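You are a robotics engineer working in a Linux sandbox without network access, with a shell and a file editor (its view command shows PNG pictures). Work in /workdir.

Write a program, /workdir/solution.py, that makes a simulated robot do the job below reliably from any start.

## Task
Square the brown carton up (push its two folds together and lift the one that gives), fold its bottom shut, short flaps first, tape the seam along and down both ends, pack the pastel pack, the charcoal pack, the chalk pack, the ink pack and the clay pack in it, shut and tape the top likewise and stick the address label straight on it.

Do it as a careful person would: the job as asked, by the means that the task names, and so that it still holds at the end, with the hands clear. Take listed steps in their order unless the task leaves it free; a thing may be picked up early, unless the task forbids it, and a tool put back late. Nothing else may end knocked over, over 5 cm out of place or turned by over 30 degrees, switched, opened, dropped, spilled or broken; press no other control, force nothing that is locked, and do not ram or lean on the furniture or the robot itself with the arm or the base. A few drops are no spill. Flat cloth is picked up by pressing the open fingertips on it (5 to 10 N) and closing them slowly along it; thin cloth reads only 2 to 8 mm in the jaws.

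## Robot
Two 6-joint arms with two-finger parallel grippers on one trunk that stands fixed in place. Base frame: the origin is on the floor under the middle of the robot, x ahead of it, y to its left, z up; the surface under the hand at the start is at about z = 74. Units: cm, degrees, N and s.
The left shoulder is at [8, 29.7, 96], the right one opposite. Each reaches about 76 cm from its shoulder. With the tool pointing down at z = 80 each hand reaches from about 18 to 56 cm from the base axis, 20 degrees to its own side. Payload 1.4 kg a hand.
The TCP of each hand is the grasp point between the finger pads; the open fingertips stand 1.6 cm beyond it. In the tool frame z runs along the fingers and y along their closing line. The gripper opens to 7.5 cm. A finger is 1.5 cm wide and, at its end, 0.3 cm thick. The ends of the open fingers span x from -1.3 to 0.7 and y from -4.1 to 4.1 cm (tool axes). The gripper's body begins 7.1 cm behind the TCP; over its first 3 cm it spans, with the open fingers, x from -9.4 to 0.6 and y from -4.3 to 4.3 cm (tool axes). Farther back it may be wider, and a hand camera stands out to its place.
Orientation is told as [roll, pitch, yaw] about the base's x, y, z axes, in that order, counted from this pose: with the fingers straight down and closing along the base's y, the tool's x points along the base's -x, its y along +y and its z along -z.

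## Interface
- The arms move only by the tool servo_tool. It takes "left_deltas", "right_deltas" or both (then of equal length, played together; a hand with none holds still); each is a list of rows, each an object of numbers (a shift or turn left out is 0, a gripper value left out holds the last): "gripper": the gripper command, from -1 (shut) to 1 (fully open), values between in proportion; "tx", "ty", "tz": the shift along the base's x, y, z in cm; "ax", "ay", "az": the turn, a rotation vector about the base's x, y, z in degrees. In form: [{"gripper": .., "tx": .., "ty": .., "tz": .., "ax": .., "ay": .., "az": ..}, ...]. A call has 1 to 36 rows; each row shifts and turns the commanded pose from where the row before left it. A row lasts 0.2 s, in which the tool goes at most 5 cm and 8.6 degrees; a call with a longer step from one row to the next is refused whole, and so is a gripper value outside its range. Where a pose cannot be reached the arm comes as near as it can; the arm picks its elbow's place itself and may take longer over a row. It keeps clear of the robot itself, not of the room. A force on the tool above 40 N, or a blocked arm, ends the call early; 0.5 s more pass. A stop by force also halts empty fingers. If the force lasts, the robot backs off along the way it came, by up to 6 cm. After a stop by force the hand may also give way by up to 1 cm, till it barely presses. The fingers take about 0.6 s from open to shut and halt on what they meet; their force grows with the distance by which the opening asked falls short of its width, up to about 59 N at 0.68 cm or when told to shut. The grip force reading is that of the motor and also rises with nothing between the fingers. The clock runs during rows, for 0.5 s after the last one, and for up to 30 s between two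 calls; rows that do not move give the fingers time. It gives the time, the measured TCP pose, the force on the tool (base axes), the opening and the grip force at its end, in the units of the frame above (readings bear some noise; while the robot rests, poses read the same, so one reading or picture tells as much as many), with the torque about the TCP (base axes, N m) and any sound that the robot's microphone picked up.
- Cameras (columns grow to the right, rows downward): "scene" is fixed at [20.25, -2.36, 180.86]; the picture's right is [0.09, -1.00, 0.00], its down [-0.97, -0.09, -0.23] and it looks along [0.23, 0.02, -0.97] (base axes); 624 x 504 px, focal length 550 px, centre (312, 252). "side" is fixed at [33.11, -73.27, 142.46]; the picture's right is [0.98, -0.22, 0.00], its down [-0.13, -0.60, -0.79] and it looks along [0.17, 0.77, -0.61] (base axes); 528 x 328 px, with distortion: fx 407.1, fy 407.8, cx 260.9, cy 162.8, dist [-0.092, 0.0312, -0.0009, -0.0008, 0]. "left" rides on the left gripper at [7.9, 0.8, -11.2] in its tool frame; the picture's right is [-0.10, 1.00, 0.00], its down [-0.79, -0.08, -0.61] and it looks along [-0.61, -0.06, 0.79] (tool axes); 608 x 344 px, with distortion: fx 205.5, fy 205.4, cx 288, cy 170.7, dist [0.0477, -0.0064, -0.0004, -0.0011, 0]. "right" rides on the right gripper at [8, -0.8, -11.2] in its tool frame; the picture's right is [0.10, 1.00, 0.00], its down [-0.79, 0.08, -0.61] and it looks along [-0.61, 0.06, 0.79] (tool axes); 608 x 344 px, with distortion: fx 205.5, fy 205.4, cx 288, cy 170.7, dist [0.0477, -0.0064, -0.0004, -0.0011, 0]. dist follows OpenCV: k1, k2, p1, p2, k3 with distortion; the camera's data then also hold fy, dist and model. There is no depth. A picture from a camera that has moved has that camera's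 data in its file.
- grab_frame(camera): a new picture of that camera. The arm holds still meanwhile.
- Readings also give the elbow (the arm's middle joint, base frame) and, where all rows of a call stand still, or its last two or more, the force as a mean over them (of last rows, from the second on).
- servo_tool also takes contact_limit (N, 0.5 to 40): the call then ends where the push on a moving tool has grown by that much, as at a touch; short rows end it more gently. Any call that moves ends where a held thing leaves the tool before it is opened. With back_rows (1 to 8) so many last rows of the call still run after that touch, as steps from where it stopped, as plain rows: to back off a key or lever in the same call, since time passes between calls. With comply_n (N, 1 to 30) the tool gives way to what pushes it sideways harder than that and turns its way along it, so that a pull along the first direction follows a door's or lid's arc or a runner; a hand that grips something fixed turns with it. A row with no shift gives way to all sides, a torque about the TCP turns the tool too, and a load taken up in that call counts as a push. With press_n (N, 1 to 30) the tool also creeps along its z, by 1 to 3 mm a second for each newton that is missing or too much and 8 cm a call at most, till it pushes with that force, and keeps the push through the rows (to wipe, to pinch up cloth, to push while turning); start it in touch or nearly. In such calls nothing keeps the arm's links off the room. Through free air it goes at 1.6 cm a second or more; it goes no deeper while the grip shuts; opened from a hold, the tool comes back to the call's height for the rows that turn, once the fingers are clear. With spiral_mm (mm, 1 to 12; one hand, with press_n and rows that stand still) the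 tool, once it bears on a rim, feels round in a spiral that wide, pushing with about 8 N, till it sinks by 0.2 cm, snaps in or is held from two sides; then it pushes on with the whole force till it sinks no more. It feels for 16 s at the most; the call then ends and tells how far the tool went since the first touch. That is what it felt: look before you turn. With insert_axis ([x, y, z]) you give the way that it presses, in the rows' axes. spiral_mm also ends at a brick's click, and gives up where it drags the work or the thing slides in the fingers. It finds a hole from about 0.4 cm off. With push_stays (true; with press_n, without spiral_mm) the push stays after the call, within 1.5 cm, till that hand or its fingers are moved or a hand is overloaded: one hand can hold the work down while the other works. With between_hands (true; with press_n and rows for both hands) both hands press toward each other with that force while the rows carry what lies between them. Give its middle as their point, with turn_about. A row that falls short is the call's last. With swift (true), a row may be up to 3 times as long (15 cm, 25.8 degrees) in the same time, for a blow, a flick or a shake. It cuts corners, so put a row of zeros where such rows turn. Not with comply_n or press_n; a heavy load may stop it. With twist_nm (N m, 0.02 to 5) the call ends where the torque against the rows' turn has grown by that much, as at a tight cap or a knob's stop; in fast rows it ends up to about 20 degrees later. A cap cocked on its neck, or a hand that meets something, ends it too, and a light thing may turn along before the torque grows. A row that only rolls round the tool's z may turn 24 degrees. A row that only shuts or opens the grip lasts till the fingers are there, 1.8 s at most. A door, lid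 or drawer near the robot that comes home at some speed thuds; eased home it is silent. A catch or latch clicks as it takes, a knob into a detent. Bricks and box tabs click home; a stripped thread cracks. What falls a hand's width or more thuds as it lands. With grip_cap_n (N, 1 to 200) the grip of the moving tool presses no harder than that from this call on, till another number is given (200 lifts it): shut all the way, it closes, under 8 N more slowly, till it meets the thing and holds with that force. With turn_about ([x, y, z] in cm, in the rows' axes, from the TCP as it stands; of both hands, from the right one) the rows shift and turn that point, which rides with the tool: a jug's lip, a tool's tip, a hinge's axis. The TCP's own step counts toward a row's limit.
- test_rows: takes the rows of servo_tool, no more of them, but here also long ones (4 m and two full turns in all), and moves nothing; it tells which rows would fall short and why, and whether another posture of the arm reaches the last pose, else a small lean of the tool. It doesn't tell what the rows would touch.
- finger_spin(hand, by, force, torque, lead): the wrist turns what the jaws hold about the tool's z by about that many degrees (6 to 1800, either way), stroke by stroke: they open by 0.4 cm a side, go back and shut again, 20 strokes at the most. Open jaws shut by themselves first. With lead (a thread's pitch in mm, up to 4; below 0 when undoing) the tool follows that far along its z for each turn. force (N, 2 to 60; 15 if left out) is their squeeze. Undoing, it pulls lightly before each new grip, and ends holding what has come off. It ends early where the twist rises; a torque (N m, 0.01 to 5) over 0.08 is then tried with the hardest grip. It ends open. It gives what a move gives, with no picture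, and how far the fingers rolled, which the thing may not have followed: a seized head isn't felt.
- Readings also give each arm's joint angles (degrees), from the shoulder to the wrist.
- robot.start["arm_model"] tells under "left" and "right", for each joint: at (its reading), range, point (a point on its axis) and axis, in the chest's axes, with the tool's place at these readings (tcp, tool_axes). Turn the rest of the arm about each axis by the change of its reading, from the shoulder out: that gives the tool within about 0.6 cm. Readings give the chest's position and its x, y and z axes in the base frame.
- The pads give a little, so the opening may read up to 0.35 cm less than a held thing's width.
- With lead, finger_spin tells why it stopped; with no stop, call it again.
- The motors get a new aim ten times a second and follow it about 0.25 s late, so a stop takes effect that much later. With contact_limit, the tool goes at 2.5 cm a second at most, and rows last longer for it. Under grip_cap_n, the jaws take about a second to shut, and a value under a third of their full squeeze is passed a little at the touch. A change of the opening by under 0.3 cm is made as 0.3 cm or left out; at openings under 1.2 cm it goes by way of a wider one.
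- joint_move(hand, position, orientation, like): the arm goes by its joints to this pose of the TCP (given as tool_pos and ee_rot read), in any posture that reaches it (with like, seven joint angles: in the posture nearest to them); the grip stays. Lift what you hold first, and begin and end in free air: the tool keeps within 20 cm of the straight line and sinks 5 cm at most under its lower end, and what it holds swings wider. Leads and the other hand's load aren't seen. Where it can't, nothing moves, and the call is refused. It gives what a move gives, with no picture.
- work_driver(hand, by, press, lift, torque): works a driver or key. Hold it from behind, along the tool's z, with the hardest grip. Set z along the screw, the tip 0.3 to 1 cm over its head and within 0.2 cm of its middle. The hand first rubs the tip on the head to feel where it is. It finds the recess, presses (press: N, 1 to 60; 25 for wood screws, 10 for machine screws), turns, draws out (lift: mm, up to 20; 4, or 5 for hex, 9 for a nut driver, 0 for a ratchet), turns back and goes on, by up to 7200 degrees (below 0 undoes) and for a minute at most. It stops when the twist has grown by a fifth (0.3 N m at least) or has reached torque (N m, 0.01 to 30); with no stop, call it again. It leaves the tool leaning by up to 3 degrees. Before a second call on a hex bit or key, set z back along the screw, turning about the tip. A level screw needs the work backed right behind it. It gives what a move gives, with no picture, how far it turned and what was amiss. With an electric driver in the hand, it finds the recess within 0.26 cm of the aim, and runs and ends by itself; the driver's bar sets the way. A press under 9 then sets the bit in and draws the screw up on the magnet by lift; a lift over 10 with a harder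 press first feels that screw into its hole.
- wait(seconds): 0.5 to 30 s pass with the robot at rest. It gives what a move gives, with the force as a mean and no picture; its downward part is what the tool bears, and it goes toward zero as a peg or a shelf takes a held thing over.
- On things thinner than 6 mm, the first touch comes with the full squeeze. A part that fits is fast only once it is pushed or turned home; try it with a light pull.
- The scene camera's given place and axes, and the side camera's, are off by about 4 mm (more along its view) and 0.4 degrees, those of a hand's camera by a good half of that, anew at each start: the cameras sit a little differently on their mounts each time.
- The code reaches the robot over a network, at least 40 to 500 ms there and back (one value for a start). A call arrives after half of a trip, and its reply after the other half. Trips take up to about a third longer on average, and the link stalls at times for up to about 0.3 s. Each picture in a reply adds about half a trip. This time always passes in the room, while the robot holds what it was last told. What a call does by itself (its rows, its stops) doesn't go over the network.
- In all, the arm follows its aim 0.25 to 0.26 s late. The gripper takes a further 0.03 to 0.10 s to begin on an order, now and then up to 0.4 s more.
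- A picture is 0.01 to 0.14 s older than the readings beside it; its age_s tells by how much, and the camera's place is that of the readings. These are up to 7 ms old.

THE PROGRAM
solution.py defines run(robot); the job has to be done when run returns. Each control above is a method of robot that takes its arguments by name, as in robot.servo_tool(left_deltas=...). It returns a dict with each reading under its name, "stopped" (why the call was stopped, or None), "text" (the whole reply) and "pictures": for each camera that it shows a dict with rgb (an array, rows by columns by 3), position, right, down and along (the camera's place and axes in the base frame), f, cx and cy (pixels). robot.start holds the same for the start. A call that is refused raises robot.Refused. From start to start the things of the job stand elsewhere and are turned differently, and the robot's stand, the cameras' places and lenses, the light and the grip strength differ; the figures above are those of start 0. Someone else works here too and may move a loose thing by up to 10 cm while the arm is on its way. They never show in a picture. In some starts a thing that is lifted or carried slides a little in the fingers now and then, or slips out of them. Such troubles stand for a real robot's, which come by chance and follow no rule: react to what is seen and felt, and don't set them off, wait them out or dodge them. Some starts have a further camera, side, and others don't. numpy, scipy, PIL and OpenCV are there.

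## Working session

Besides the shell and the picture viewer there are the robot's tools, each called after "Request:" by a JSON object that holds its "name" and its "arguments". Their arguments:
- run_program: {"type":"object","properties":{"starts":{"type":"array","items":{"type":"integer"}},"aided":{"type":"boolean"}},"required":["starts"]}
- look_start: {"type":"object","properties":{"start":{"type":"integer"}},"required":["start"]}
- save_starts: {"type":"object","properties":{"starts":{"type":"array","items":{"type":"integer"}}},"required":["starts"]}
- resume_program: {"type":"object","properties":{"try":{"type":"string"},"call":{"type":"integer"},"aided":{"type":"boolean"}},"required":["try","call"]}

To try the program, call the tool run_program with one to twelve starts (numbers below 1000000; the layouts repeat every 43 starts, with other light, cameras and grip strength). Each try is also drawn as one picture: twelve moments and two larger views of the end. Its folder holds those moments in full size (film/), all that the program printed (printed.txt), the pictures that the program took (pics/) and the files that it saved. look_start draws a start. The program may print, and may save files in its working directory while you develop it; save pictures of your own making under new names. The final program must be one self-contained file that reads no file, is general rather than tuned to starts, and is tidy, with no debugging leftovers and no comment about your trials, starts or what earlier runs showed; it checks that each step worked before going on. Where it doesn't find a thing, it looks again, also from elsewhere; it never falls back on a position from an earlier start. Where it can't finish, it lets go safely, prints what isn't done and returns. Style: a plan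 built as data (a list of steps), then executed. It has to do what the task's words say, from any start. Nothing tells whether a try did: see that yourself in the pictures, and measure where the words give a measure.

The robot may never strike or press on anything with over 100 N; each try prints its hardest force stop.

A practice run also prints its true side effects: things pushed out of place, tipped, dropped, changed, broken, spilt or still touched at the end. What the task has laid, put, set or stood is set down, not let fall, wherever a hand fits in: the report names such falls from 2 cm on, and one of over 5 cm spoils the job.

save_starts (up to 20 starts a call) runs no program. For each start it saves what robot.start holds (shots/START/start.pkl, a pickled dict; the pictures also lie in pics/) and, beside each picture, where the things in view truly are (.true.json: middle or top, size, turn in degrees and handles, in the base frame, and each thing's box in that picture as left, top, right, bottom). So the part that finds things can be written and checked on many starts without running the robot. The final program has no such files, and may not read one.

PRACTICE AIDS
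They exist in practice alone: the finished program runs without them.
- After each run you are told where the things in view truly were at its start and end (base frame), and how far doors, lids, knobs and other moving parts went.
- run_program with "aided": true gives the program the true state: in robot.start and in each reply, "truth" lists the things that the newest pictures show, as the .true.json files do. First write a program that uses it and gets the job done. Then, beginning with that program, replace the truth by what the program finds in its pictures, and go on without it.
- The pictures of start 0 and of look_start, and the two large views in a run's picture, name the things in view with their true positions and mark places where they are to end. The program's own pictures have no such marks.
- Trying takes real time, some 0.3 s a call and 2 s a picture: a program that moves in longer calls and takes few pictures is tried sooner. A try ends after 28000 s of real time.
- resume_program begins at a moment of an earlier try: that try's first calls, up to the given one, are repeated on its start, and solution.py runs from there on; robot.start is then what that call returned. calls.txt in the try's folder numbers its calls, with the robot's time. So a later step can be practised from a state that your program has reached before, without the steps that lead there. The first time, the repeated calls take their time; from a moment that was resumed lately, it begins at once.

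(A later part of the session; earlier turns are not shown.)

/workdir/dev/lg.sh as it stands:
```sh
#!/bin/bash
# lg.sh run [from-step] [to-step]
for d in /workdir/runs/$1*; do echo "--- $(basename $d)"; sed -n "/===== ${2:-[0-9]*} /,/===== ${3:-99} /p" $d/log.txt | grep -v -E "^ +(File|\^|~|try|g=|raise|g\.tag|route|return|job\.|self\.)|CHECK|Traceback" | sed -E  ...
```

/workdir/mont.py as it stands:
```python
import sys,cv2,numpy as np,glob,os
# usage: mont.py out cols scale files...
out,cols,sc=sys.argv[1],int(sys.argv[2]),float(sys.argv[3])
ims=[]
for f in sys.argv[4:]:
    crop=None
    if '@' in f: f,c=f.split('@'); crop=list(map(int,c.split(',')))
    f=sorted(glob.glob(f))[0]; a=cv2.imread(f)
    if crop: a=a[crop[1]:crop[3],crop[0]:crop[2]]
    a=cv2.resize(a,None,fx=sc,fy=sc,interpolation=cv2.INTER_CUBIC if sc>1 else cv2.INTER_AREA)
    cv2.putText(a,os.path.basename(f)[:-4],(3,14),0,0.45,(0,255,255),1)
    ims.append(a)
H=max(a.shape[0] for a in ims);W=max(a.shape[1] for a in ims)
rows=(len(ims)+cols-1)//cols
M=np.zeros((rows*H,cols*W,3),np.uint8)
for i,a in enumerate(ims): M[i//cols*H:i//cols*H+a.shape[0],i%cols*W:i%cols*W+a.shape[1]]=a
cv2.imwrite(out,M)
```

```bash
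cd /workdir; python3 mont.py v/m.png 2 3 runs/116_start10/p025_s28_left.png@170,0,420,190 runs/116_start10/p026_s28_right.png@170,0,420,190; W=230 dev/lg.sh 116_start10 26 26 | head -90
```

```text
--- 116_start10
===== 26 tape the top
[656 t1073] seek gun None 
[659 t1085] seek gun [36.4 -41.3 46.1] err [-0.1 0.2 -0.9]
[661 t1089] seek gun [36.6 -41.3 46.9] err [0.1 0.2 -0.1]
[666 t1095] gun taken 2.2 | c [42.4 -0.5 79.2] yaw 153 bt48 ft53 lt100 rt99
[668 t1098] lifted | handle [-0.2 0.5 -0.3] centre-handle [9.4 1.6 0. ]
[669 t1098] seek carton [42.1 -0.4 153.4 91.3] err [-0.3 0.2 0.4] bt48 ft53 lt100 rt99
[671 t1102] seek carton [42. -0.3 153.4 91.4] err [-0.3 0.2 0.4] bt48 ft53 lt100 rt99
[676 t1108] seam [1.1 0.3 -0.6] | c [42.4 -0.5 79.2] yaw 153 bt52 ft56 lt100 rt99
[678 t1109] seam [1.3 0.6 -1.2] | c [42.4 -0.5 79.2] yaw 153 bt66 ft75 lt100 rt99
[680 t1111] seam [1.3 0.5 -1.5] | c [42.4 -0.5 79.2] yaw 153 bt85 ft91 lt100 rt99
[682 t1113] seam [1.4 0.5 -1.3] | c [42.4 -0.5 79.2] yaw 153 bt84 ft91 lt100 rt99
[684 t1114] seam [1.2 0.1 -1. ] | c [42.4 -0.5 79.2] yaw 153 bt88 ft91 lt100 rt99
[686 t1116] seam [1.1 -0.3 -1.1] | c [42.4 -0.5 79.2] yaw 153 bt89 ft91 lt100 rt99
[687 t1116] lid 100.0 1928 
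[688 t1116] seek carton [42.1 -0.4 153.4 90.5] err [-0.2 0.2 0.4] bt89 ft91 lt100 rt99
[691 t1126] roller [-17. -2.5 70. ] [-16.6 -3.3 -1.7] | true [-15.4 -3.5 -0.3 72.9] F [1.4 0.3 -2.6]
[693 t1131] roller [-12.6 -5.4 70. 7. ] [-13.1 -7. -0.4] | true [-12.8 -7.3 0.4 71.4] F [12.8 -2.4 -4.5]
[695 t1134] roller [-13.1 -5. 70. 5. 3. ] [-13.5 -6.7 -0.5] | true [-12.9 -7.1 0.3 71.2] F [4.1 -2.7 -7. ]
[697 t1135] roller [-13.1 -3.8 70. 5. 3. ] [-13.1 -4.5 1.2] | true [-12.3 -4.8 2.2 71.2] F [4.2 -1.6 -5.9]
[699 t1137] roller [-13.1 -2.6 70. 5. 3. ] [-13.1 -3.6 0.8] | true [-12.4 -3.9 2. 70.4] F [3.7 -0.6 -5.9]
[701 t1138] roller [-13.1 -1.4 70. 5. 3. ] [-13.2 -2.4 0.5] | true [-12.4 -2.7 1.8 69.9] F [3.7 -1.4 -5.9]
[703 t1140] roller [-13.1 -0.2 70. 3.5 3. ] [-13.3 -1.3 0.3] | true [-12.4 -1.6 1.7 69.9] F [1.7 -0.8 -6.9]
[705 t1142] roller [-13.1 1. 70. 3.5 3. ] [-12.5 0.5 0.6] | true [-11.1 0.5 2.2 71.4] F [0.3 -0.3 -5.3]
[707 t1143] roller [-13.1 2.2 70. 3.5 3. ] [-10.4 1.1 0.3] | true [-8.8 0.9 2.1 74.9] F [-0.3 -0.5 -5.2]
 SOUND [708] heard: rip
[709 t1146] roller [-10.9 1.2 68. 0. -5. ] [-10.1 0.7 -0.6] | true [-9. 0.7 1.1 70.2] F [1.9 0.3 2.8]
[711 t1149] roller [-8.8 1.2 66. 0.5 -5. ] [-8.8 0.7 -0.3] | true [-8.1 0.7 1.2 66.7] F [3. 0.1 3.8]
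 SOUND [712] heard: rip
[713 t1150] roller [-6.6 1.2 66. 0.5 -5. ] [-6.8 0.8 -0.1] | true [-6.1 0.7 1.3 65.7] F [2.7 1.4 3.1]
 SOUND [714] heard: rip
[715 t1152] roller [-4.5 1.2 66. 0.5 -5. ] [-4.6 0.8 -0.1] | true [-3.9 0.7 1.5 65.9] F [2.3 2. 3. ]
 SOUND [718] heard: rip
[719 t1159] roller [-1. 1.2 62. 0.5 -5. ] [-1.1 0.9 -0.2] | true [-0.5 0.7 1.3 62.1] F [2.5 2. 3.3]
 SOUND [720] heard: rip
[721 t1162] roller [2.5 1.2 55. 0.5 -5. ] [2.6 0.9 0. ] | true [3.3 0.6 1.5 55.4] F [1.8 0.7 2.9]
 SOUND [722] heard: rip
[723 t1165] roller [6. 1.2 48. 0.5 -5. ] [6.4 0.9 -0.3] | true [6.8 0.7 1.3 48.3] F [1.5 0. 2.7]
 SOUND [727] heard: rip
[728 t1175] roller [7. 1.2 38. 0. -5. ] [7. 0.9 -0.4] | true [7.4 0.7 1.2 37.8] F [0.7 -0.4 3.4]
[730 t1177] roller [7.8 1.2 38. 0. -5. ] [7.3 0.9 -0.5] | true [7.8 0.7 0.9 37.2] F [0.9 -1.9 1.6]
[732 t1178] roller [8.6 1.2 38. 0. -5. ] [7.7 0.9 -0.5] | true [8. 0.7 1.1 36.1] F [1.2 -2.8 0.8]
[734 t1180] roller [9.4 1.2 38. 0. -5. ] [8.4 0.9 -0.3] | true [8.9 0.6 1.2 36.1] F [1.6 -2.9 0.6]
 SOUND [735] heard: rip
[736 t1181] roller [10.2 1.2 38. 0. -5. ] [8.9 0.9 -0.2] | true [9.3 0.7 1.5 35.3] F [1.5 -4.1 0.3]
[738 t1183] roller [11. 1.2 38. 0. -5. ] [9.8 0.9 0.1] | true [10.2 0.7 1.7 35.3] F [1.1 -3.3 0.8]
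[740 t1184] roller [11.8 1.2 38. 0. -5. ] [11.1 0.8 0.3] | true [12.9 -1.7 1.9 38.9] F [-0.6 -2.9 0.2]
[742 t1186] roller [12.6 1.2 38. 0. -5. ] [13.4 -2.3 -0.6] | true [14.1 -3. 1.5 40.2] F [0.9 -1. -3.8]
[744 t1188] roller [12.7 0.2 38. ] [12.7 -1.2 0. ] | true [13.4 -1.8 2. 38.1] F [0.4 -2.9 -4.4]
[746 t1190] roller [12. -1.2 38. -4. ] [11.6 -1. 0.2] | true [12.8 -1.7 2.1 37.4] F [-2.8 0.9 -1.3]
[748 t1192] roller [12. -1.2 38. -9. ] [11.3 -1.2 -0. ] | true [12.8 -1.7 2.3 37.3] F [-7.4 3.3 -1.2]
[750 t1193] roller [12. -2.6 38. -10. ] [11.3 -2.4 -0. ] | true [12.7 -2.9 2.3 36.6] F [-7.6 3.7 -0.9]
[752 t1195] roller [12. -4.3 38. -10. ] [11.3 -4. -0. ] | true [12.6 -4.6 2.4 37. ] F [-8.7 3.9 -1.2]
[754 t1197] roller [12. -5.9 38. -10. ] [11.3 -5.5 0. ] | true [12.6 -6. 2.3 36.6] F [-8.3 3.6 -2. ]
 SOUND [755] heard: snap
[756 t1200] roller [12. -5.5 55. -7. ] [10.5 -5.5 0.5] | true [12.1 -6.2 2.4 52.4] F [-5.5 3.7 -4.4]
[758 t1202] roller [13.6 -5. 57. ] [12.4 -6.9 -1.1] | true [13.5 -7.9 0.3 55.8] F [0.7 -0.3 -6. ]
[759 t1202] cut | c [43.2 -0.8 79.2] yaw 153 bt91 ft90 lt100 rt99
[761 t1206] anchor off | c [43.2 -0.8 79.2] yaw 153 bt91 ft90 lt100 rt99
[763 t1209] aside | c [43.2 -0.8 79.2] yaw 153 bt91 ft90 lt100 rt99
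[765 t1211] roller [8.1 8. 45. ] [8.4 5.6 0.5] | true [10.5 4.8 2.2 45.7] F [-0.5 -0.7 -5.6]
[766 t1211] gun off | c [43.2 -0.8 79.2] yaw 153 bt91 ft90 lt100 rt99
[772 t1227] seek carton [43. -0.6 153.7 91.1] err [-0.2 0.2 0.7] bt91 ft90 lt100 rt99
===== 27 turn the top to the label
[773 t1227] seek carton [43. -0.6 153.9 91.4] err [-0.2 0.2 0.9] bt91 ft90 lt100 rt99
[776 t1239] seek carton [43. -0.6 153.9 91.3] err [-0.2 0.2 0.9] bt91 ft90 lt100 rt99
[782 t1250] seek carton [46.7 0. 83.6 91.8] err [-0.1 0.3 1.6] bt90 ft90 lt100 rt99
[782 t1250] steer 53.6 False 10 [42.5 0. 80. ] [42.5 0. 80. ] [46.7 0. 83.6] 
[784 t1252] seek carton [46.6 -1.3 87.6 91.7] err [-0.1 0.3 0.6] bt90 ft90 lt100 rt99
[784 t1252] steer 53.6 False 10 [42.5 0. 80. ] [40. -0. 77.2] [46.6 -1.3 87.6] 
[786 t1254] seek carton [46.6 -1.3 87.5 91.9] err [-0.1 0.3 0.5] bt90 ft90 lt100 rt99
[786 t1254] steer 53.6 False 10 [42.5 0. 80. ] [40. 1. 71.1] [46.6 -1.3 87.5] 
[788 t1257] seek carton [46.6 -1.3 87.9 91.6] err [-0.1 0.3 0.9] bt90 ft90 lt100 rt99
[788 t1257] steer 53.6 False 10 [42.5 0. 80. ] [40. 2. 65.1] [46.6 -1.3 87.9] 
[790 t1260] seek carton [47.9 -1.3 94.6 91.9] err [-0.1 0.4 0.6] bt90 ft90 lt100 rt99
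[793 t1268] seek carton [48. -1.4 94.9 91.8] err [-0.1 0.3 0.9] bt90 ft90 lt100 rt99
[799 t1276] seek carton [42.8 0.4 82. 91.7] err [-0. 0.2 1. ] bt90 ft90 lt100 rt99
[799 t1276] steer 42 False 10 [42.5 0. 80. ] [42.5 0. 80. ] [42.8 0.4 82. ] 
[801 t1279] seek carton [42.7 0.4 81.9 91.6] err [-0. 0.2 0.9] bt90 ft90 lt100 rt99
===== 28 check the top's tape
[802 t1279] seek carton [42.7 0.4 82. 91.7] err [-0. 0.2 1. ] bt90 ft90 lt100 rt99
[804 t1284] left [10. 11. 12. 10. 8. 54. 53. 51. 49.] 
[806 t1287] right [12. 20. 22. 26. 29. 31. 29. 49. 48.] 
[807 t1287] tape [70.7 67.3 66.3 64.4 63.9 66.3 67.2 66.7 66.1 65.9] 
===== 29 stick the label on
[808 t1287] seek label [74.5 -15.8 0.2] err [-0. 0.2 0.2]
[816 t1305] label taken 0 17.0 0.0 | s -13.2 b 24.4 z [83.5, 90.6] yaw -81 tilt 42
[817 t1305] seek carton [42.8 0.5 82. 91.7] err [0. 0.3 1. ] bt90 ft90 lt100 rt99
[823 t1317] label down | s 0.6 b -2.5 z [84.4, 86.5] yaw -1 tilt 2
```

View /workdir/v/m.png

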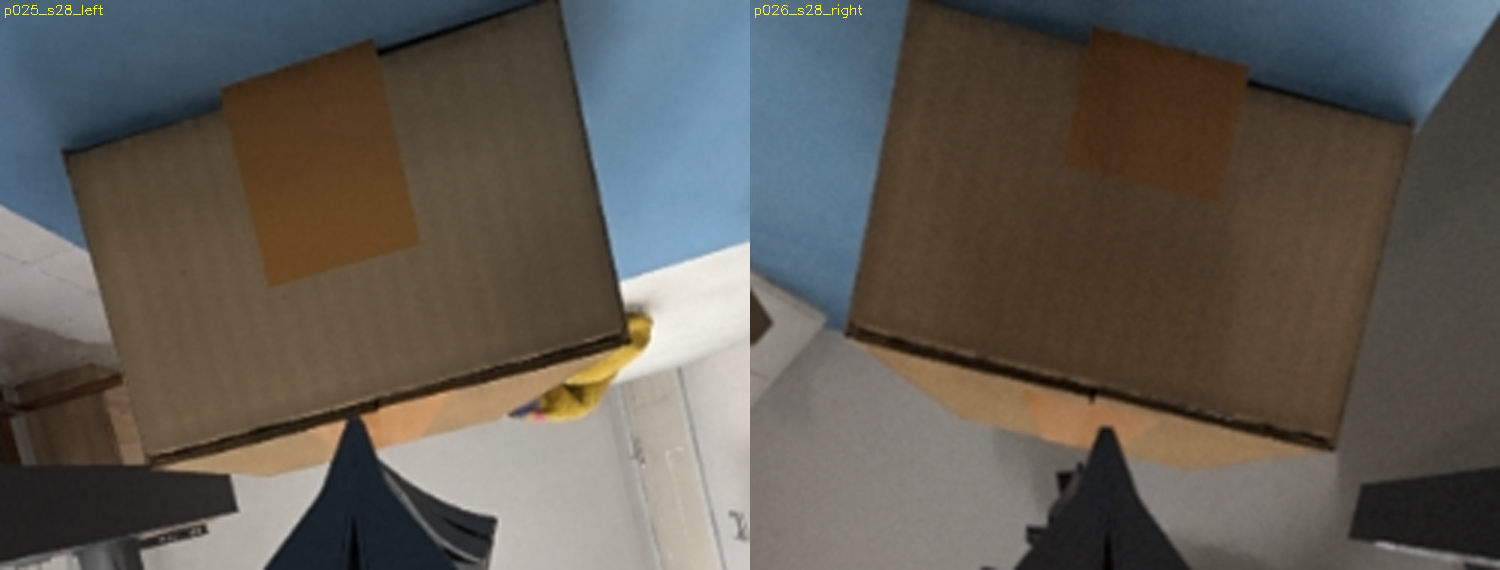

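```bash
cd /workdir; grep -l "===== 12" runs/10*/log.txt; W=200 dev/lg.sh 104_start10 12 12 | grep -E "roller|SOUND|cut" | head -70; cat dev/dv.py
```

```text
runs/100_start39/log.txt
runs/102_start10/log.txt
runs/103_start10/log.txt
"""dev layer: loads the parts into one namespace, adds logging, truth and checkpoints"""
import glob, pickle, os, sys, time
for _f in sorted(glob.glob('/workdir/parts/p*.py')): exec(compile(open(_f).read(),_f,'exec'),globals())
np.set_printoptions(precision=2,suppress=True,linewidth=220)
V=vec
class DRig(Job):
    def __init__(s,robot,n=0):
        Job.__init__(s,robot); s.n=n; s.truth={}; s.k=0; s.heed(robot.start); s.log=[]; s.tag=''
    def __getstate__(s): return {k:v for k,v in s.__dict__.items() if k!='robot'}
    def heed(s,r):
        for t in r.get('truth') or []: s.truth[t['name']]=t
        if r.get('pictures'):
            s.last={t['name']:t for t in r.get('truth') or []}; s.aided=bool(s.truth)
            if 'scene' in r['pictures'] and s.last:
                c,yaw,_,_=true_carton(s,s.last)
                if c is not None and yaw==yaw: s.true_box=V(*c[:2],yaw)
    def call(s,control,**kw):
        s.n+=1; r=Rig.call(s,control,**kw); s.heed(r)
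        for l in r.get('text','').split('\n'):
            if any(w in l.lower() for w in ('sound','heard','micro')): print('   SOUND [%d]'%s.n,l[:200])
        if control=='servo_tool' and 'out of reach' in r['text']: print('   !! [%d]'%s.n,[l[:200] for l in r['text'].split('\n') if 'out of reach' in l])
        elif r.get('stopped') and 'contact_limit' not in kw:
            print('   !! [%d]'%s.n,r['stopped'][:110])
            for h in SIDE: s.show(h)
        return r
    def route(s,h,goal,width,ignore):
        w=Rig.route(s,h,goal,width,ignore); q=np.array([np.interp(np.linspace(0,3,31),range(4),j) for j in w.T]).T; c=s.clearance(h,q,width,ignore)
        if c[3:-3].min()<2: print('   route',h,'[%d] clearance'%s.n,c[::3].round(1))
        return w
    def show(s,h,tag=''):
        p,R=s.pose(h); q,m=inverse(h,*s.aim[h])
        print(f"[{s.n}] {tag} {h[0]} t{s.reading['clock']} p{p.round(1)} e{(p-s.aim[h][0]).round(1)} r{turn_between(s.aim[h][1],R).round(0)} m{m:.0f} F{s.force(h)} w{s.width(h)}")
    def pic(s,cam,name=''):
        r=s.call('grab_frame',camera=cam); P=r['pictures'][cam]; s.k+=1; name=f'p{s.k:03d}_{name}_{cam}'
        cv2.imwrite(name+'.png',P['rgb'][:,:,::-1])
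        pickle.dump(dict(P=P,r={k:v for k,v in s.reading.items() if k not in('pictures','arm_model')},truth=r.get('truth'),aim=dict(s.aim),errors=s.errors,places=dict(s.places),n=s.n),open(name+'.pkl','wb'))
        return P
    def picture(s,camera): return s.pic(camera,s.tag)
    def save(s,name,extra=None):
        pickle.dump((s,extra),open(f'ck_{name}.pkl','wb')); print('CHECKPOINT',name,'call',s.n,'t',s.reading['clock'])
    def box(s,tag='',cam='scene'):
        r=s.call('grab_frame',camera=cam); T={t['name']:t for t in r['truth']}
        W={k:V(*T[n]['centre']) for k,n in (('f','brown carton'),('b','brown carton back wall'),('l','brown carton left wall'),('r','brown carton right wall')) if n in T}
        ax=[T[n]['axis'] for n in T if n.endswith('wall')]
        fl=' '.join('%s%s%d'%(k[13],k.split()[3][0],round(t['now'])) for k,t in sorted(T.items()) if k.endswith('flap') and abs(t['now'])>1.5)
        c=(W['f']+W['b'])/2 if 'f' in W and 'b' in W else (W['l']+W['r'])/2 if 'l' in W and 'r' in W else None
        yaw=T['brown carton']['yaw']%180 if 'brown carton' in T else None
        if tag is not None: print(tag,'c',None if c is None else c.round(1),'yaw',yaw,'axis',ax[:1],'shear',s.truth['brown carton left wall']['now'],fl,'F',s.force('left').round(),s.force('right').round())
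        return c,yaw
    def world(s):
        for k,t in s.truth.items():
            if k.endswith('pack') or k in('red tape gun','label feeder'):
                s.solids[k.split()[-2] if 'gun' not in k else 'gun']=block(t['centre'],V(*t['size'])/2,turn(Z,t['yaw']))
def old(robot,path):
    sys.path.insert(0,'/workdir/dev'); o=pickle.load(open('/workdir/runs/'+path,'rb'))
    s=DRig.__new__(DRig); s.robot=type('R',(),{'start':o.r}); Rig.__init__(s,s.robot); s.robot=robot; s.aim=dict(o.cmd); s.n=o.n; s.truth=o.truth; s.k=0; return s
def resume(robot,path):
    s,extra=pickle.load(open('/workdir/runs/'+path,'rb')); s.robot=robot; s.k=0; s.__dict__.setdefault('held',dict.fromkeys(SIDE)); return s,extra
import contextlib, traceback
@contextlib.contextmanager
def logged():
    with open('log.txt','w',buffering=1) as f, contextlib.redirect_stdout(f):
        try: yield
        except Exception: traceback.print_exc(file=f)
def true_place(g,k):
    t=g.truth.get({'label':'address label','gun':'red tape gun','flat':'brown carton'}.get(k,k+' pack'))
    if t is None: return None
    if k=='gun': return V(*t['handles'][0][:2],t['yaw'])
    if k=='flat': return V(*(V(*t['centre'])+7.5*V(cos(t['yaw']),sin(t['yaw']),0))[:2],t['yaw']+180)
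    return V(*t['centre'][:2],t['yaw']+90)
def err(g,k,p=None):
    t=true_place(g,k); p=g.places.get(k) if p is None else p
    return None if t is None or p is None else V(*(p-t)[:2],wrap(p[2]-t[2],180)).round(1)
def true_carton(g,T):
    W={k:V(*T[n]['centre']) for k,n in (('f','brown carton'),('b','brown carton back wall'),('l','brown carton left wall'),('r','brown carton right wall')) if n in T}
    c=(W['f']+W['b'])/2 if 'f' in W and 'b' in W else (W['l']+W['r'])/2 if 'l' in W and 'r' in W else None
    sh=g.truth.get('brown carton left wall',{}).get('now',90); yaw=T['brown carton']['yaw']%180 if 'brown carton' in T else np.nan
    fl=' '.join('%s%s%d'%(k[13],k.split()[3][0],round(t['now'])) for k,t in sorted(T.items()) if k.endswith('flap') and abs(t['now'])>2.5)
    return c,yaw,sh,fl
class Stop(BaseException): pass
def go(g,first=0,until=99,patience=99):
    g.until,g.patience,g.troubles=until,patience,0
    try: print("UNDONE",execute(g,first))
    except Stop: pass
def fmt(a): return '%.1f'%a if isinstance(a,(float,np.floating)) else str(a.round(1)) if isinstance(a,np.ndarray) else str([fmt(x) for x in a]).replace("'",'') if isinstance(a,(list,tuple)) else str(a)
def dbg(g,*a):
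    if not isinstance(g,DRig): return
    if a[0]=='step': g.tag='s%02d'%a[1]; print('=====',a[1],PLAN[a[1]][0]); return
    if a[0]=='done':
        g.save('%02d'%a[1])
        if a[1]>=getattr(g,'until',99): raise Stop()
        return
    if a[0]=='trouble':
        t=traceback.extract_tb(sys.exc_info()[2]); print('TROUBLE [%d]'%g.n,type(sys.exc_info()[1]).__name__,' > '.join('%s:%d'%(f.name,f.lineno) for f in t[1:])); g.troubles=getattr(g,'troubles',0)+1
        if g.troubles>getattr(g,'patience',99): print(sys.exc_info()[1]); raise Stop()
        return
    key=a[-1] if isinstance(a[-1],str) and a[-1] in('truth','roller','pack','label','gun','slide') and len(a)>1 else None; s=' '.join(fmt(x) for x in (a[:-1] if key else a)); x=''
    try:
        if a[0] in('seek','seek near') and a[2] is not None:
            if a[1] in('carton','tube'):
                c,yaw,sh,fl=true_carton(g,g.last)
                if c is not None: x='err %s shear %d %s'%(fmt(V(*(a[2][:2]-c[:2]),wrap(a[2][2]-yaw,180))),sh,fl)
            elif a[1] in('label','gun','flat',*PACKS): x='err %s'%err(g,a[1],a[2])
        if key and g.aided:
            g.call('grab_frame',camera='right' if key in('roller','gun') else 'scene'); T=g.last
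            if key=='truth': c,yaw,sh,fl=true_carton(g,T); x='| c %s yaw %.0f shear %.0f %s'%(fmt(c),yaw,sh,fl)
            if key=='roller' and 'red tape gun' in T:
                p=g.true_box; t,B=axes(p); G=T['red tape gun']; H=V(*G['handles'][0])-V(*p[:2],g.crease+LID); d=V(*G['centre'])-V(*G['handles'][0])
                z=complex(d@t,d[2]); z=z/abs(z)*np.sqrt(max(9.51**2-(d@B)**2,1))*np.exp(1j*np.radians(18.9))*23.76/9.51
                x='| true '+fmt(V(H@t+z.real,H[2]+z.imag,H@B+2.5*d@B,np.degrees(np.angle(-z))-8.47))
            if key=='gun':
                G=T['red tape gun']; P=compose(g.pose('right'),undo(g.grasp)); H=(V(*G['handles'][0])-P[0])@P[1]; C=(V(*G['centre'])-P[0])@P[1]; x='| handle %s centre-handle %s'%(fmt(H),fmt(C-H))
            if key=='slide':
                g.call('grab_frame',camera='left'); t=g.truth[a[1]+' pack']; x='| %s yaw %d tilt %d'%(fmt(V(*t['centre'])),t['yaw']+90,t['tilt'])
            if key in('pack','label'):
                if key=='pack': g.call('grab_frame',camera='left')
                t=g.truth[a[1]+' pack' if key=='pack' else 'address label']; p=g.true_box; A,B=axes(p); d=V(*t['centre'])-V(*p[:2],0)
                x='| s %.1f b %.1f z %s yaw %d tilt %d'%(d@A,d@B,t['foot_top_z'],wrap(t['yaw']+90-p[2],180),t['tilt'])
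        if key=='roller': x+=' F '+fmt(g.force('right'))
    except Exception as e: x='?'+repr(e)
    print('[%d t%d]'%(g.n,g.reading['clock']),s,x)
del run
def run_plan(g,first=0,last=99):
    """dev executor: no retries, a checkpoint after each step"""
    for i,(words,step,*args) in list(enumerate(PLAN))[first:last+1]:
        g.tag='s%02d'%i; print('=====',i,words); step(g,*args); g.save('%02d'%i)
def auto(robot,run,ck):
    return resume(robot,'%s_%s/ck_%02d.pkl'%(run,os.path.basename(os.getcwd()).split('_')[1],ck))[0]
```

```bash
cd /workdir; W=200 dev/lg.sh 103_start10 12 12 | grep -E "roller|SOUND|cut" | head -70; echo; W=200 dev/lg.sh 100_start39 12 12 | grep -E "roller|SOUND|cut" | head -30
```

```text
[244 t433] roller [-17. -2.5 70. ] [-16. -5.7 -1.3] | true [-14.5 -5.9 -2.5 74.6] F [2.4 1. -4. ]
[246 t437] roller [-12.6 -3. 70. 7. ] [-13.1 -4.9 -0.7] | true [-12.6 -5.2 -2.5 71.2] F [10.5 -3. -2.5]
[248 t440] roller [-13.1 -2.9 70. 5. 3. ] [-13.3 -4.7 -0.7] | true [-12.6 -5.1 -2.4 70.9] F [2.7 -4.2 -7.7]
 SOUND [249] heard: rip
[250 t441] roller [-13.1 -1.7 70. 5. 3. ] [-13.2 -2.1 1.4] | true [-12.4 -2.5 -0.2 70.4] F [1.7 -2.8 -7. ]
[252 t443] roller [-13.1 -0.5 70. 3.5 3. ] [-13.3 -1.6 1.2] | true [-12.5 -2. -0.2 70. ] F [3.1 -0.5 -6.6]
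[254 t444] roller [-13.1 0.7 70. 3.5 3. ] [-13.4 -0.2 0.9] | true [-12.5 -0.6 -0.5 69.5] F [2.6 -0.7 -6.6]
[256 t446] roller [-13.1 1.9 70. 3.5 3. ] [-11.1 1.5 0.9] | true [-9.5 1.2 0. 72.9] F [-0.3 -0.1 -4.8]
 SOUND [257] heard: rip
[258 t449] roller [-10.9 1.2 68. 0. -5. ] [-10. 1.2 -0.3] | true [-8.8 1.2 -1.3 69.9] F [1.9 1.2 4.6]
[260 t451] roller [-8.7 1.2 66. 0.5 -5. ] [-8.7 1.3 -0.3] | true [-7.8 1.1 -1.6 66.7] F [3.5 1.7 5.1]
 SOUND [261] heard: rip
[262 t453] roller [-6.6 1.2 66. 0.5 -5. ] [-7.1 1.3 -0.4] | true [-6.4 1.2 -1.5 65.3] F [2.6 0. 4. ]
 SOUND [263] heard: rip
[264 t455] roller [-4.5 1.2 66. 0.5 -5. ] [-5.1 1.3 -0.3] | true [-4.2 1.1 -1.1 65.5] F [2.3 0. 3.6]
 SOUND [267] heard: rip
[268 t462] roller [-1. 1.2 62. 0.5 -5. ] [-1.2 1.4 0.2] | true [-0.4 1.1 -0.6 61.9] F [2.5 0.4 4.2]
 SOUND [269] heard: rip
[270 t465] roller [2.5 1.2 55. 0.5 -5. ] [2.7 1.4 0.2] | true [3.3 1.1 -0.3 55.2] F [2.3 1.7 3.2]
 SOUND [271] heard: rip
[272 t468] roller [6. 1.2 48. 0.5 -5. ] [6.5 1.4 -0.4] | true [7. 1.1 -0.9 48.3] F [1.1 -0.6 3.3]
 SOUND [276] heard: rip
[277 t480] roller [7. 1.2 38. 0. -5. ] [6.8 1.3 -0.5] | true [7.4 1.1 -0.7 37.8] F [1. 0.2 2.6]
[279 t481] roller [7.8 1.2 38. 0. -5. ] [7. 1.3 -0.5] | true [7.4 1.1 -0.8 36.6] F [1.2 -2.9 2.7]
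[281 t483] roller [8.6 1.2 38. 0. -5. ] [7.4 1.3 -0.5] | true [7.8 1.1 -0.6 35.3] F [1.6 -3.2 2.3]
[283 t484] roller [9.4 1.2 38. 0. -5. ] [8.2 1.3 -0.3] | true [8.5 1.1 -0.5 34.9] F [1.3 -3.1 0.2]
 SOUND [284] heard: rip
[285 t486] roller [10.2 1.2 38. 0. -5. ] [8.7 1.4 -0.2] | true [9.1 1.1 -0.2 34.7] F [0.7 -3.2 0.8]
[287 t487] roller [11. 1.2 38. 0. -5. ] [9.6 1.4 -0. ] | true [10. 1.1 -0. 34.7] F [1.6 -2.7 0.9]
[289 t489] roller [11.8 1.2 38. 0. -5. ] [11.2 1.1 0.4] | true [13.6 -2.5 0.4 39.9] F [0.4 -2.1 -1.4]
[291 t491] roller [12.6 1.2 38. 0. -5. ] [13.9 -2.3 -0.2] | true [14.5 -2.9 0.3 40.3] F [0.3 -2.4 -4.2]
[293 t492] roller [12.8 0.6 38. ] [13.2 -1. 0.1] | true [13.5 -1.7 0.8 38.1] F [0.5 -1.4 -4.2]
[295 t494] roller [12.1 -0.8 38. -4. ] [11.9 -1. -0.2] | true [12.6 -1.9 0.5 36.6] F [-3. 2.8 -3. ]
 SOUND [296] heard: rip
[297 t496] roller [12.1 -0.8 38. -9. ] [11.7 -1.1 -0.4] | true [12.7 -2. 0.5 37.4] F [-6. 3.6 -3. ]
 SOUND [298] heard: rip
[299 t498] roller [12.1 -2.2 38. -10. ] [10.7 -1.7 -0.6] | true [11.7 -2.5 0.3 36. ] F [-6.6 4.4 -2.8]
[301 t500] roller [12.1 -3.9 38. -10. ] [10.7 -3.3 -0.4] | true [11.6 -4. 0.7 35.2] F [-7.4 2.7 -2.3]
 SOUND [302] heard: rip
[303 t502] roller [12.1 -5.5 38. -10. ] [10.8 -4.8 -0.1] | true [11.6 -5.5 0.9 35.4] F [-7.3 3.5 -1.3]
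 SOUND [304] heard: snap
[305 t504] roller [12.1 -5.5 55. -7. ] [10.7 -5.4 0.9] | true [11.8 -6.4 1.5 50.8] F [-7.3 3.5 -3.4]
[307 t507] roller [13.7 -5. 57. ] [13. -6.9 -0.1] | true [13.8 -8. 0. 55.8] F [-0.4 0.8 -6.6]
[308 t507] cut | c [43. -0.4 86.6] yaw 156 lb92 rb96
[314 t516] roller [8.2 8. 45. ] [9. 5.4 0.5] | true [10.9 4.6 1. 45.9] F [0.1 -1. -6.5]

[240 t391] roller [-17. -2.5 70. ] [-15.9 -3.8 -1. ] | true [-15.9 -4.4 -1.2 73.3] F [-1.6 0.9 -4.1]
[242 t395] roller [-12.6 -4.9 70. 7. ] [-12. -7.5 -1. ] | true [-12.6 -8. -1.7 74.1] F [10.5 -3.6 -3.6]
[244 t397] roller [-12. -5.5 70. 5. 3. ] [-12.1 -6.8 -0.2] | true [-12.7 -7. -0.5 72.1] F [7.8 -3.3 -3.2]
[246 t398] roller [-12. -4.3 70. 5. 3. ] [-12.1 -6.3 0.3] | true [-12.7 -6.9 -0.5 72.1] F [4.1 -4.2 -7.2]
[248 t399] roller [-12. -3.1 70. 5. 3. ] [-11.9 -5.1 0.5] | true [-12.4 -5.8 -0.1 72.4] F [4. -2.7 -7.4]
[250 t400] roller [-12. -1.9 70. 5. 3. ] [-11.7 -3.7 0.4] | true [-12.2 -4.4 -0.1 72.4] F [3.4 -2.5 -6.9]
 SOUND [251] heard: rip
[252 t401] roller [-12. -0.7 70. 5. 3. ] [-11.7 -2.2 0.7] | true [-12.2 -2.8 0.2 72.1] F [4.2 -3. -6.5]
[254 t403] roller [-12. 0.5 70. 3.5 3. ] [-11.9 -0.9 0.7] | true [-12.4 -1.6 0.4 71.6] F [1.7 -1.1 -6.7]
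[256 t404] roller [-12. 1.7 70. 3.5 3. ] [-11.9 0.5 0.6] | true [-12.2 0.1 0.4 71.2] F [1.4 -1.7 -5.9]
[258 t405] roller [-12. 2.9 70. 3.5 3. ] [-9.1 1.8 0.8] | true [-9.2 1.1 0.8 75.1] F [-1.2 -0.6 -5.8]
 SOUND [259] heard: snap, rip
[260 t408] roller [-9.8 1.2 68. 0. -5. ] [-9.1 1.5 -0.3] | true [-9.4 1.1 -0.2 69.4] F [1.7 1. 5.4]
[262 t410] roller [-8.1 1.2 66. 0.5 -5. ] [-8.3 1.4 -0.4] | true [-8.6 1.1 -0.4 66.7] F [3.6 0.4 4.9]
 SOUND [263] heard: rip
[264 t412] roller [-6.3 1.2 66. 0.5 -5. ] [-7. 1.4 -0.1] | true [-7.4 1.2 -0. 65.2] F [3.2 0.9 3.8]
[266 t413] roller [-4.5 1.2 66. 0.5 -5. ] [-5.4 1.4 -0.2] | true [-5.8 1.1 0. 64.9] F [3.2 1.1 5. ]
 SOUND [269] heard: rip, rip
[270 t420] roller [-1. 1.2 62. 0.5 -5. ] [-1.4 1.5 -0.1] | true [-1.7 1.1 0.1 61.8] F [2.2 1.3 4. ]
 SOUND [271] heard: rip
[272 t423] roller [2.5 1.2 55. 0.5 -5. ] [2.6 1.4 0. ] | true [2.1 1.1 0.2 55. ] F [2.3 1.6 3.3]
 SOUND [273] heard: rip
[274 t425] roller [6. 1.2 48. 0.5 -5. ] [6.5 1.4 -0.5] | true [6. 1.1 0.1 48.6] F [0.1 0.1 3.6]
[279 t435] roller [7. 1.2 38. 0. -5. ] [7. 1.2 -0.5] | true [6.4 1. -0. 38. ] F [0.4 0.1 1.5]
[281 t436] roller [7.8 1.2 38. 0. -5. ] [7.2 1.2 -0.6] | true [6.6 1. -0.1 36.6] F [0.7 -2. 2.7]
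[283 t437] roller [8.6 1.2 38. 0. -5. ] [7.6 1.1 -0.5] | true [7. 1.1 -0.1 35.9] F [-0.8 -3.9 0.9]
 SOUND [284] heard: rip
[285 t438] roller [9.4 1.2 38. 0. -5. ] [8.2 1.1 -0.3] | true [7.5 1.1 0.2 35.4] F [0.9 -3.4 0.4]
[287 t440] roller [10.2 1.2 38. 0. -5. ] [9.1 1.2 -0.1] | true [8.4 1. 0.5 35.4] F [0.8 -3.4 1. ]
 SOUND [288] heard: rip
```

```bash
cd /workdir; ls runs/116_start10/pics | grep png | tr '\n' ' ' | cut -c1-2500; echo; grep -h "lifted" runs/1*/log.txt runs/09*/log.txt | head -40
```

```text
707_scene.png 710_scene.png 716_scene.png 718_scene.png 720_scene.png 721_scene.png 724_scene.png 726_right.png 731_scene.png 733_right.png 734_scene.png 736_scene.png 741_scene.png 743_scene.png 745_scene.png 747_scene.png 749_scene.png 751_scene.png 752_scene.png 753_scene.png 756_right.png 758_right.png 760_right.png 762_right.png 764_right.png 766_right.png 768_right.png 770_right.png 772_right.png 774_right.png 776_right.png 778_right.png 780_right.png 784_right.png 786_right.png 788_right.png 793_right.png 796_right.png 798_right.png 800_right.png 802_right.png 804_right.png 806_right.png 808_right.png 810_right.png 812_right.png 814_right.png 816_right.png 818_right.png 820_right.png 822_right.png 824_right.png 825_scene.png 827_scene.png 829_scene.png 831_right.png 832_scene.png 838_scene.png 839_scene.png 842_scene.png 848_scene.png 850_scene.png 852_scene.png 854_scene.png 856_scene.png 859_scene.png 865_scene.png 867_scene.png 868_scene.png 870_left.png 872_right.png 873_scene.png 874_scene.png 882_scene.png 883_scene.png 889_scene.png 909_scene.png 910_scene.png 911_scene.png 913_right.png 919_scene.png 921_right.png 928_scene.png 

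[224 t368] lifted | handle [ 0.8 -0.1 -0.2] centre-handle [9.4 1.8 0.1]
[221 t402] lifted | handle [ 0.   0.4 -0.2] centre-handle [9.4 1.7 0.2]
[221 t403] lifted | handle [ 0.1  0.4 -0.1] centre-handle [9.4 1.7 0.2]
[668 t1098] lifted | handle [-0.2  0.5 -0.3] centre-handle [9.4 1.6 0. ]
[855 t1373] lifted | handle [-0.1  0.5  0. ] centre-handle [ 9.3  1.6 -0.3]
[49 t95] lifted | handle [0.2 0.6 0.1] centre-handle [ 9.3  1.8 -0.2]
[51 t91] lifted | handle [-0.1  0.2  0.4] centre-handle [ 9.4  1.6 -0.3]
[203 t383] lifted | handle [-0.1  0.5 -0.2] centre-handle [9.4 1.6 0.1]
[49 t82] lifted | handle [ 0.8 -0.2 -0. ] centre-handle [ 9.4  1.8 -0.2]
[58 t118] lifted | handle [-0.1  0.8 -0.1] centre-handle [ 9.3  1.7 -0.3]
[224 t369] lifted | handle [ 0.8  0.  -0.2] centre-handle [ 9.3  1.8 -0. ]
```

```bash
cd /workdir; P=runs/116_start10/pics; python3 mont.py v/m.png 3 1 $P/756_right.png $P/758_right.png $P/766_right.png $P/778_right.png $P/796_right.png $P/814_right.png
```

```text
(no output)
```

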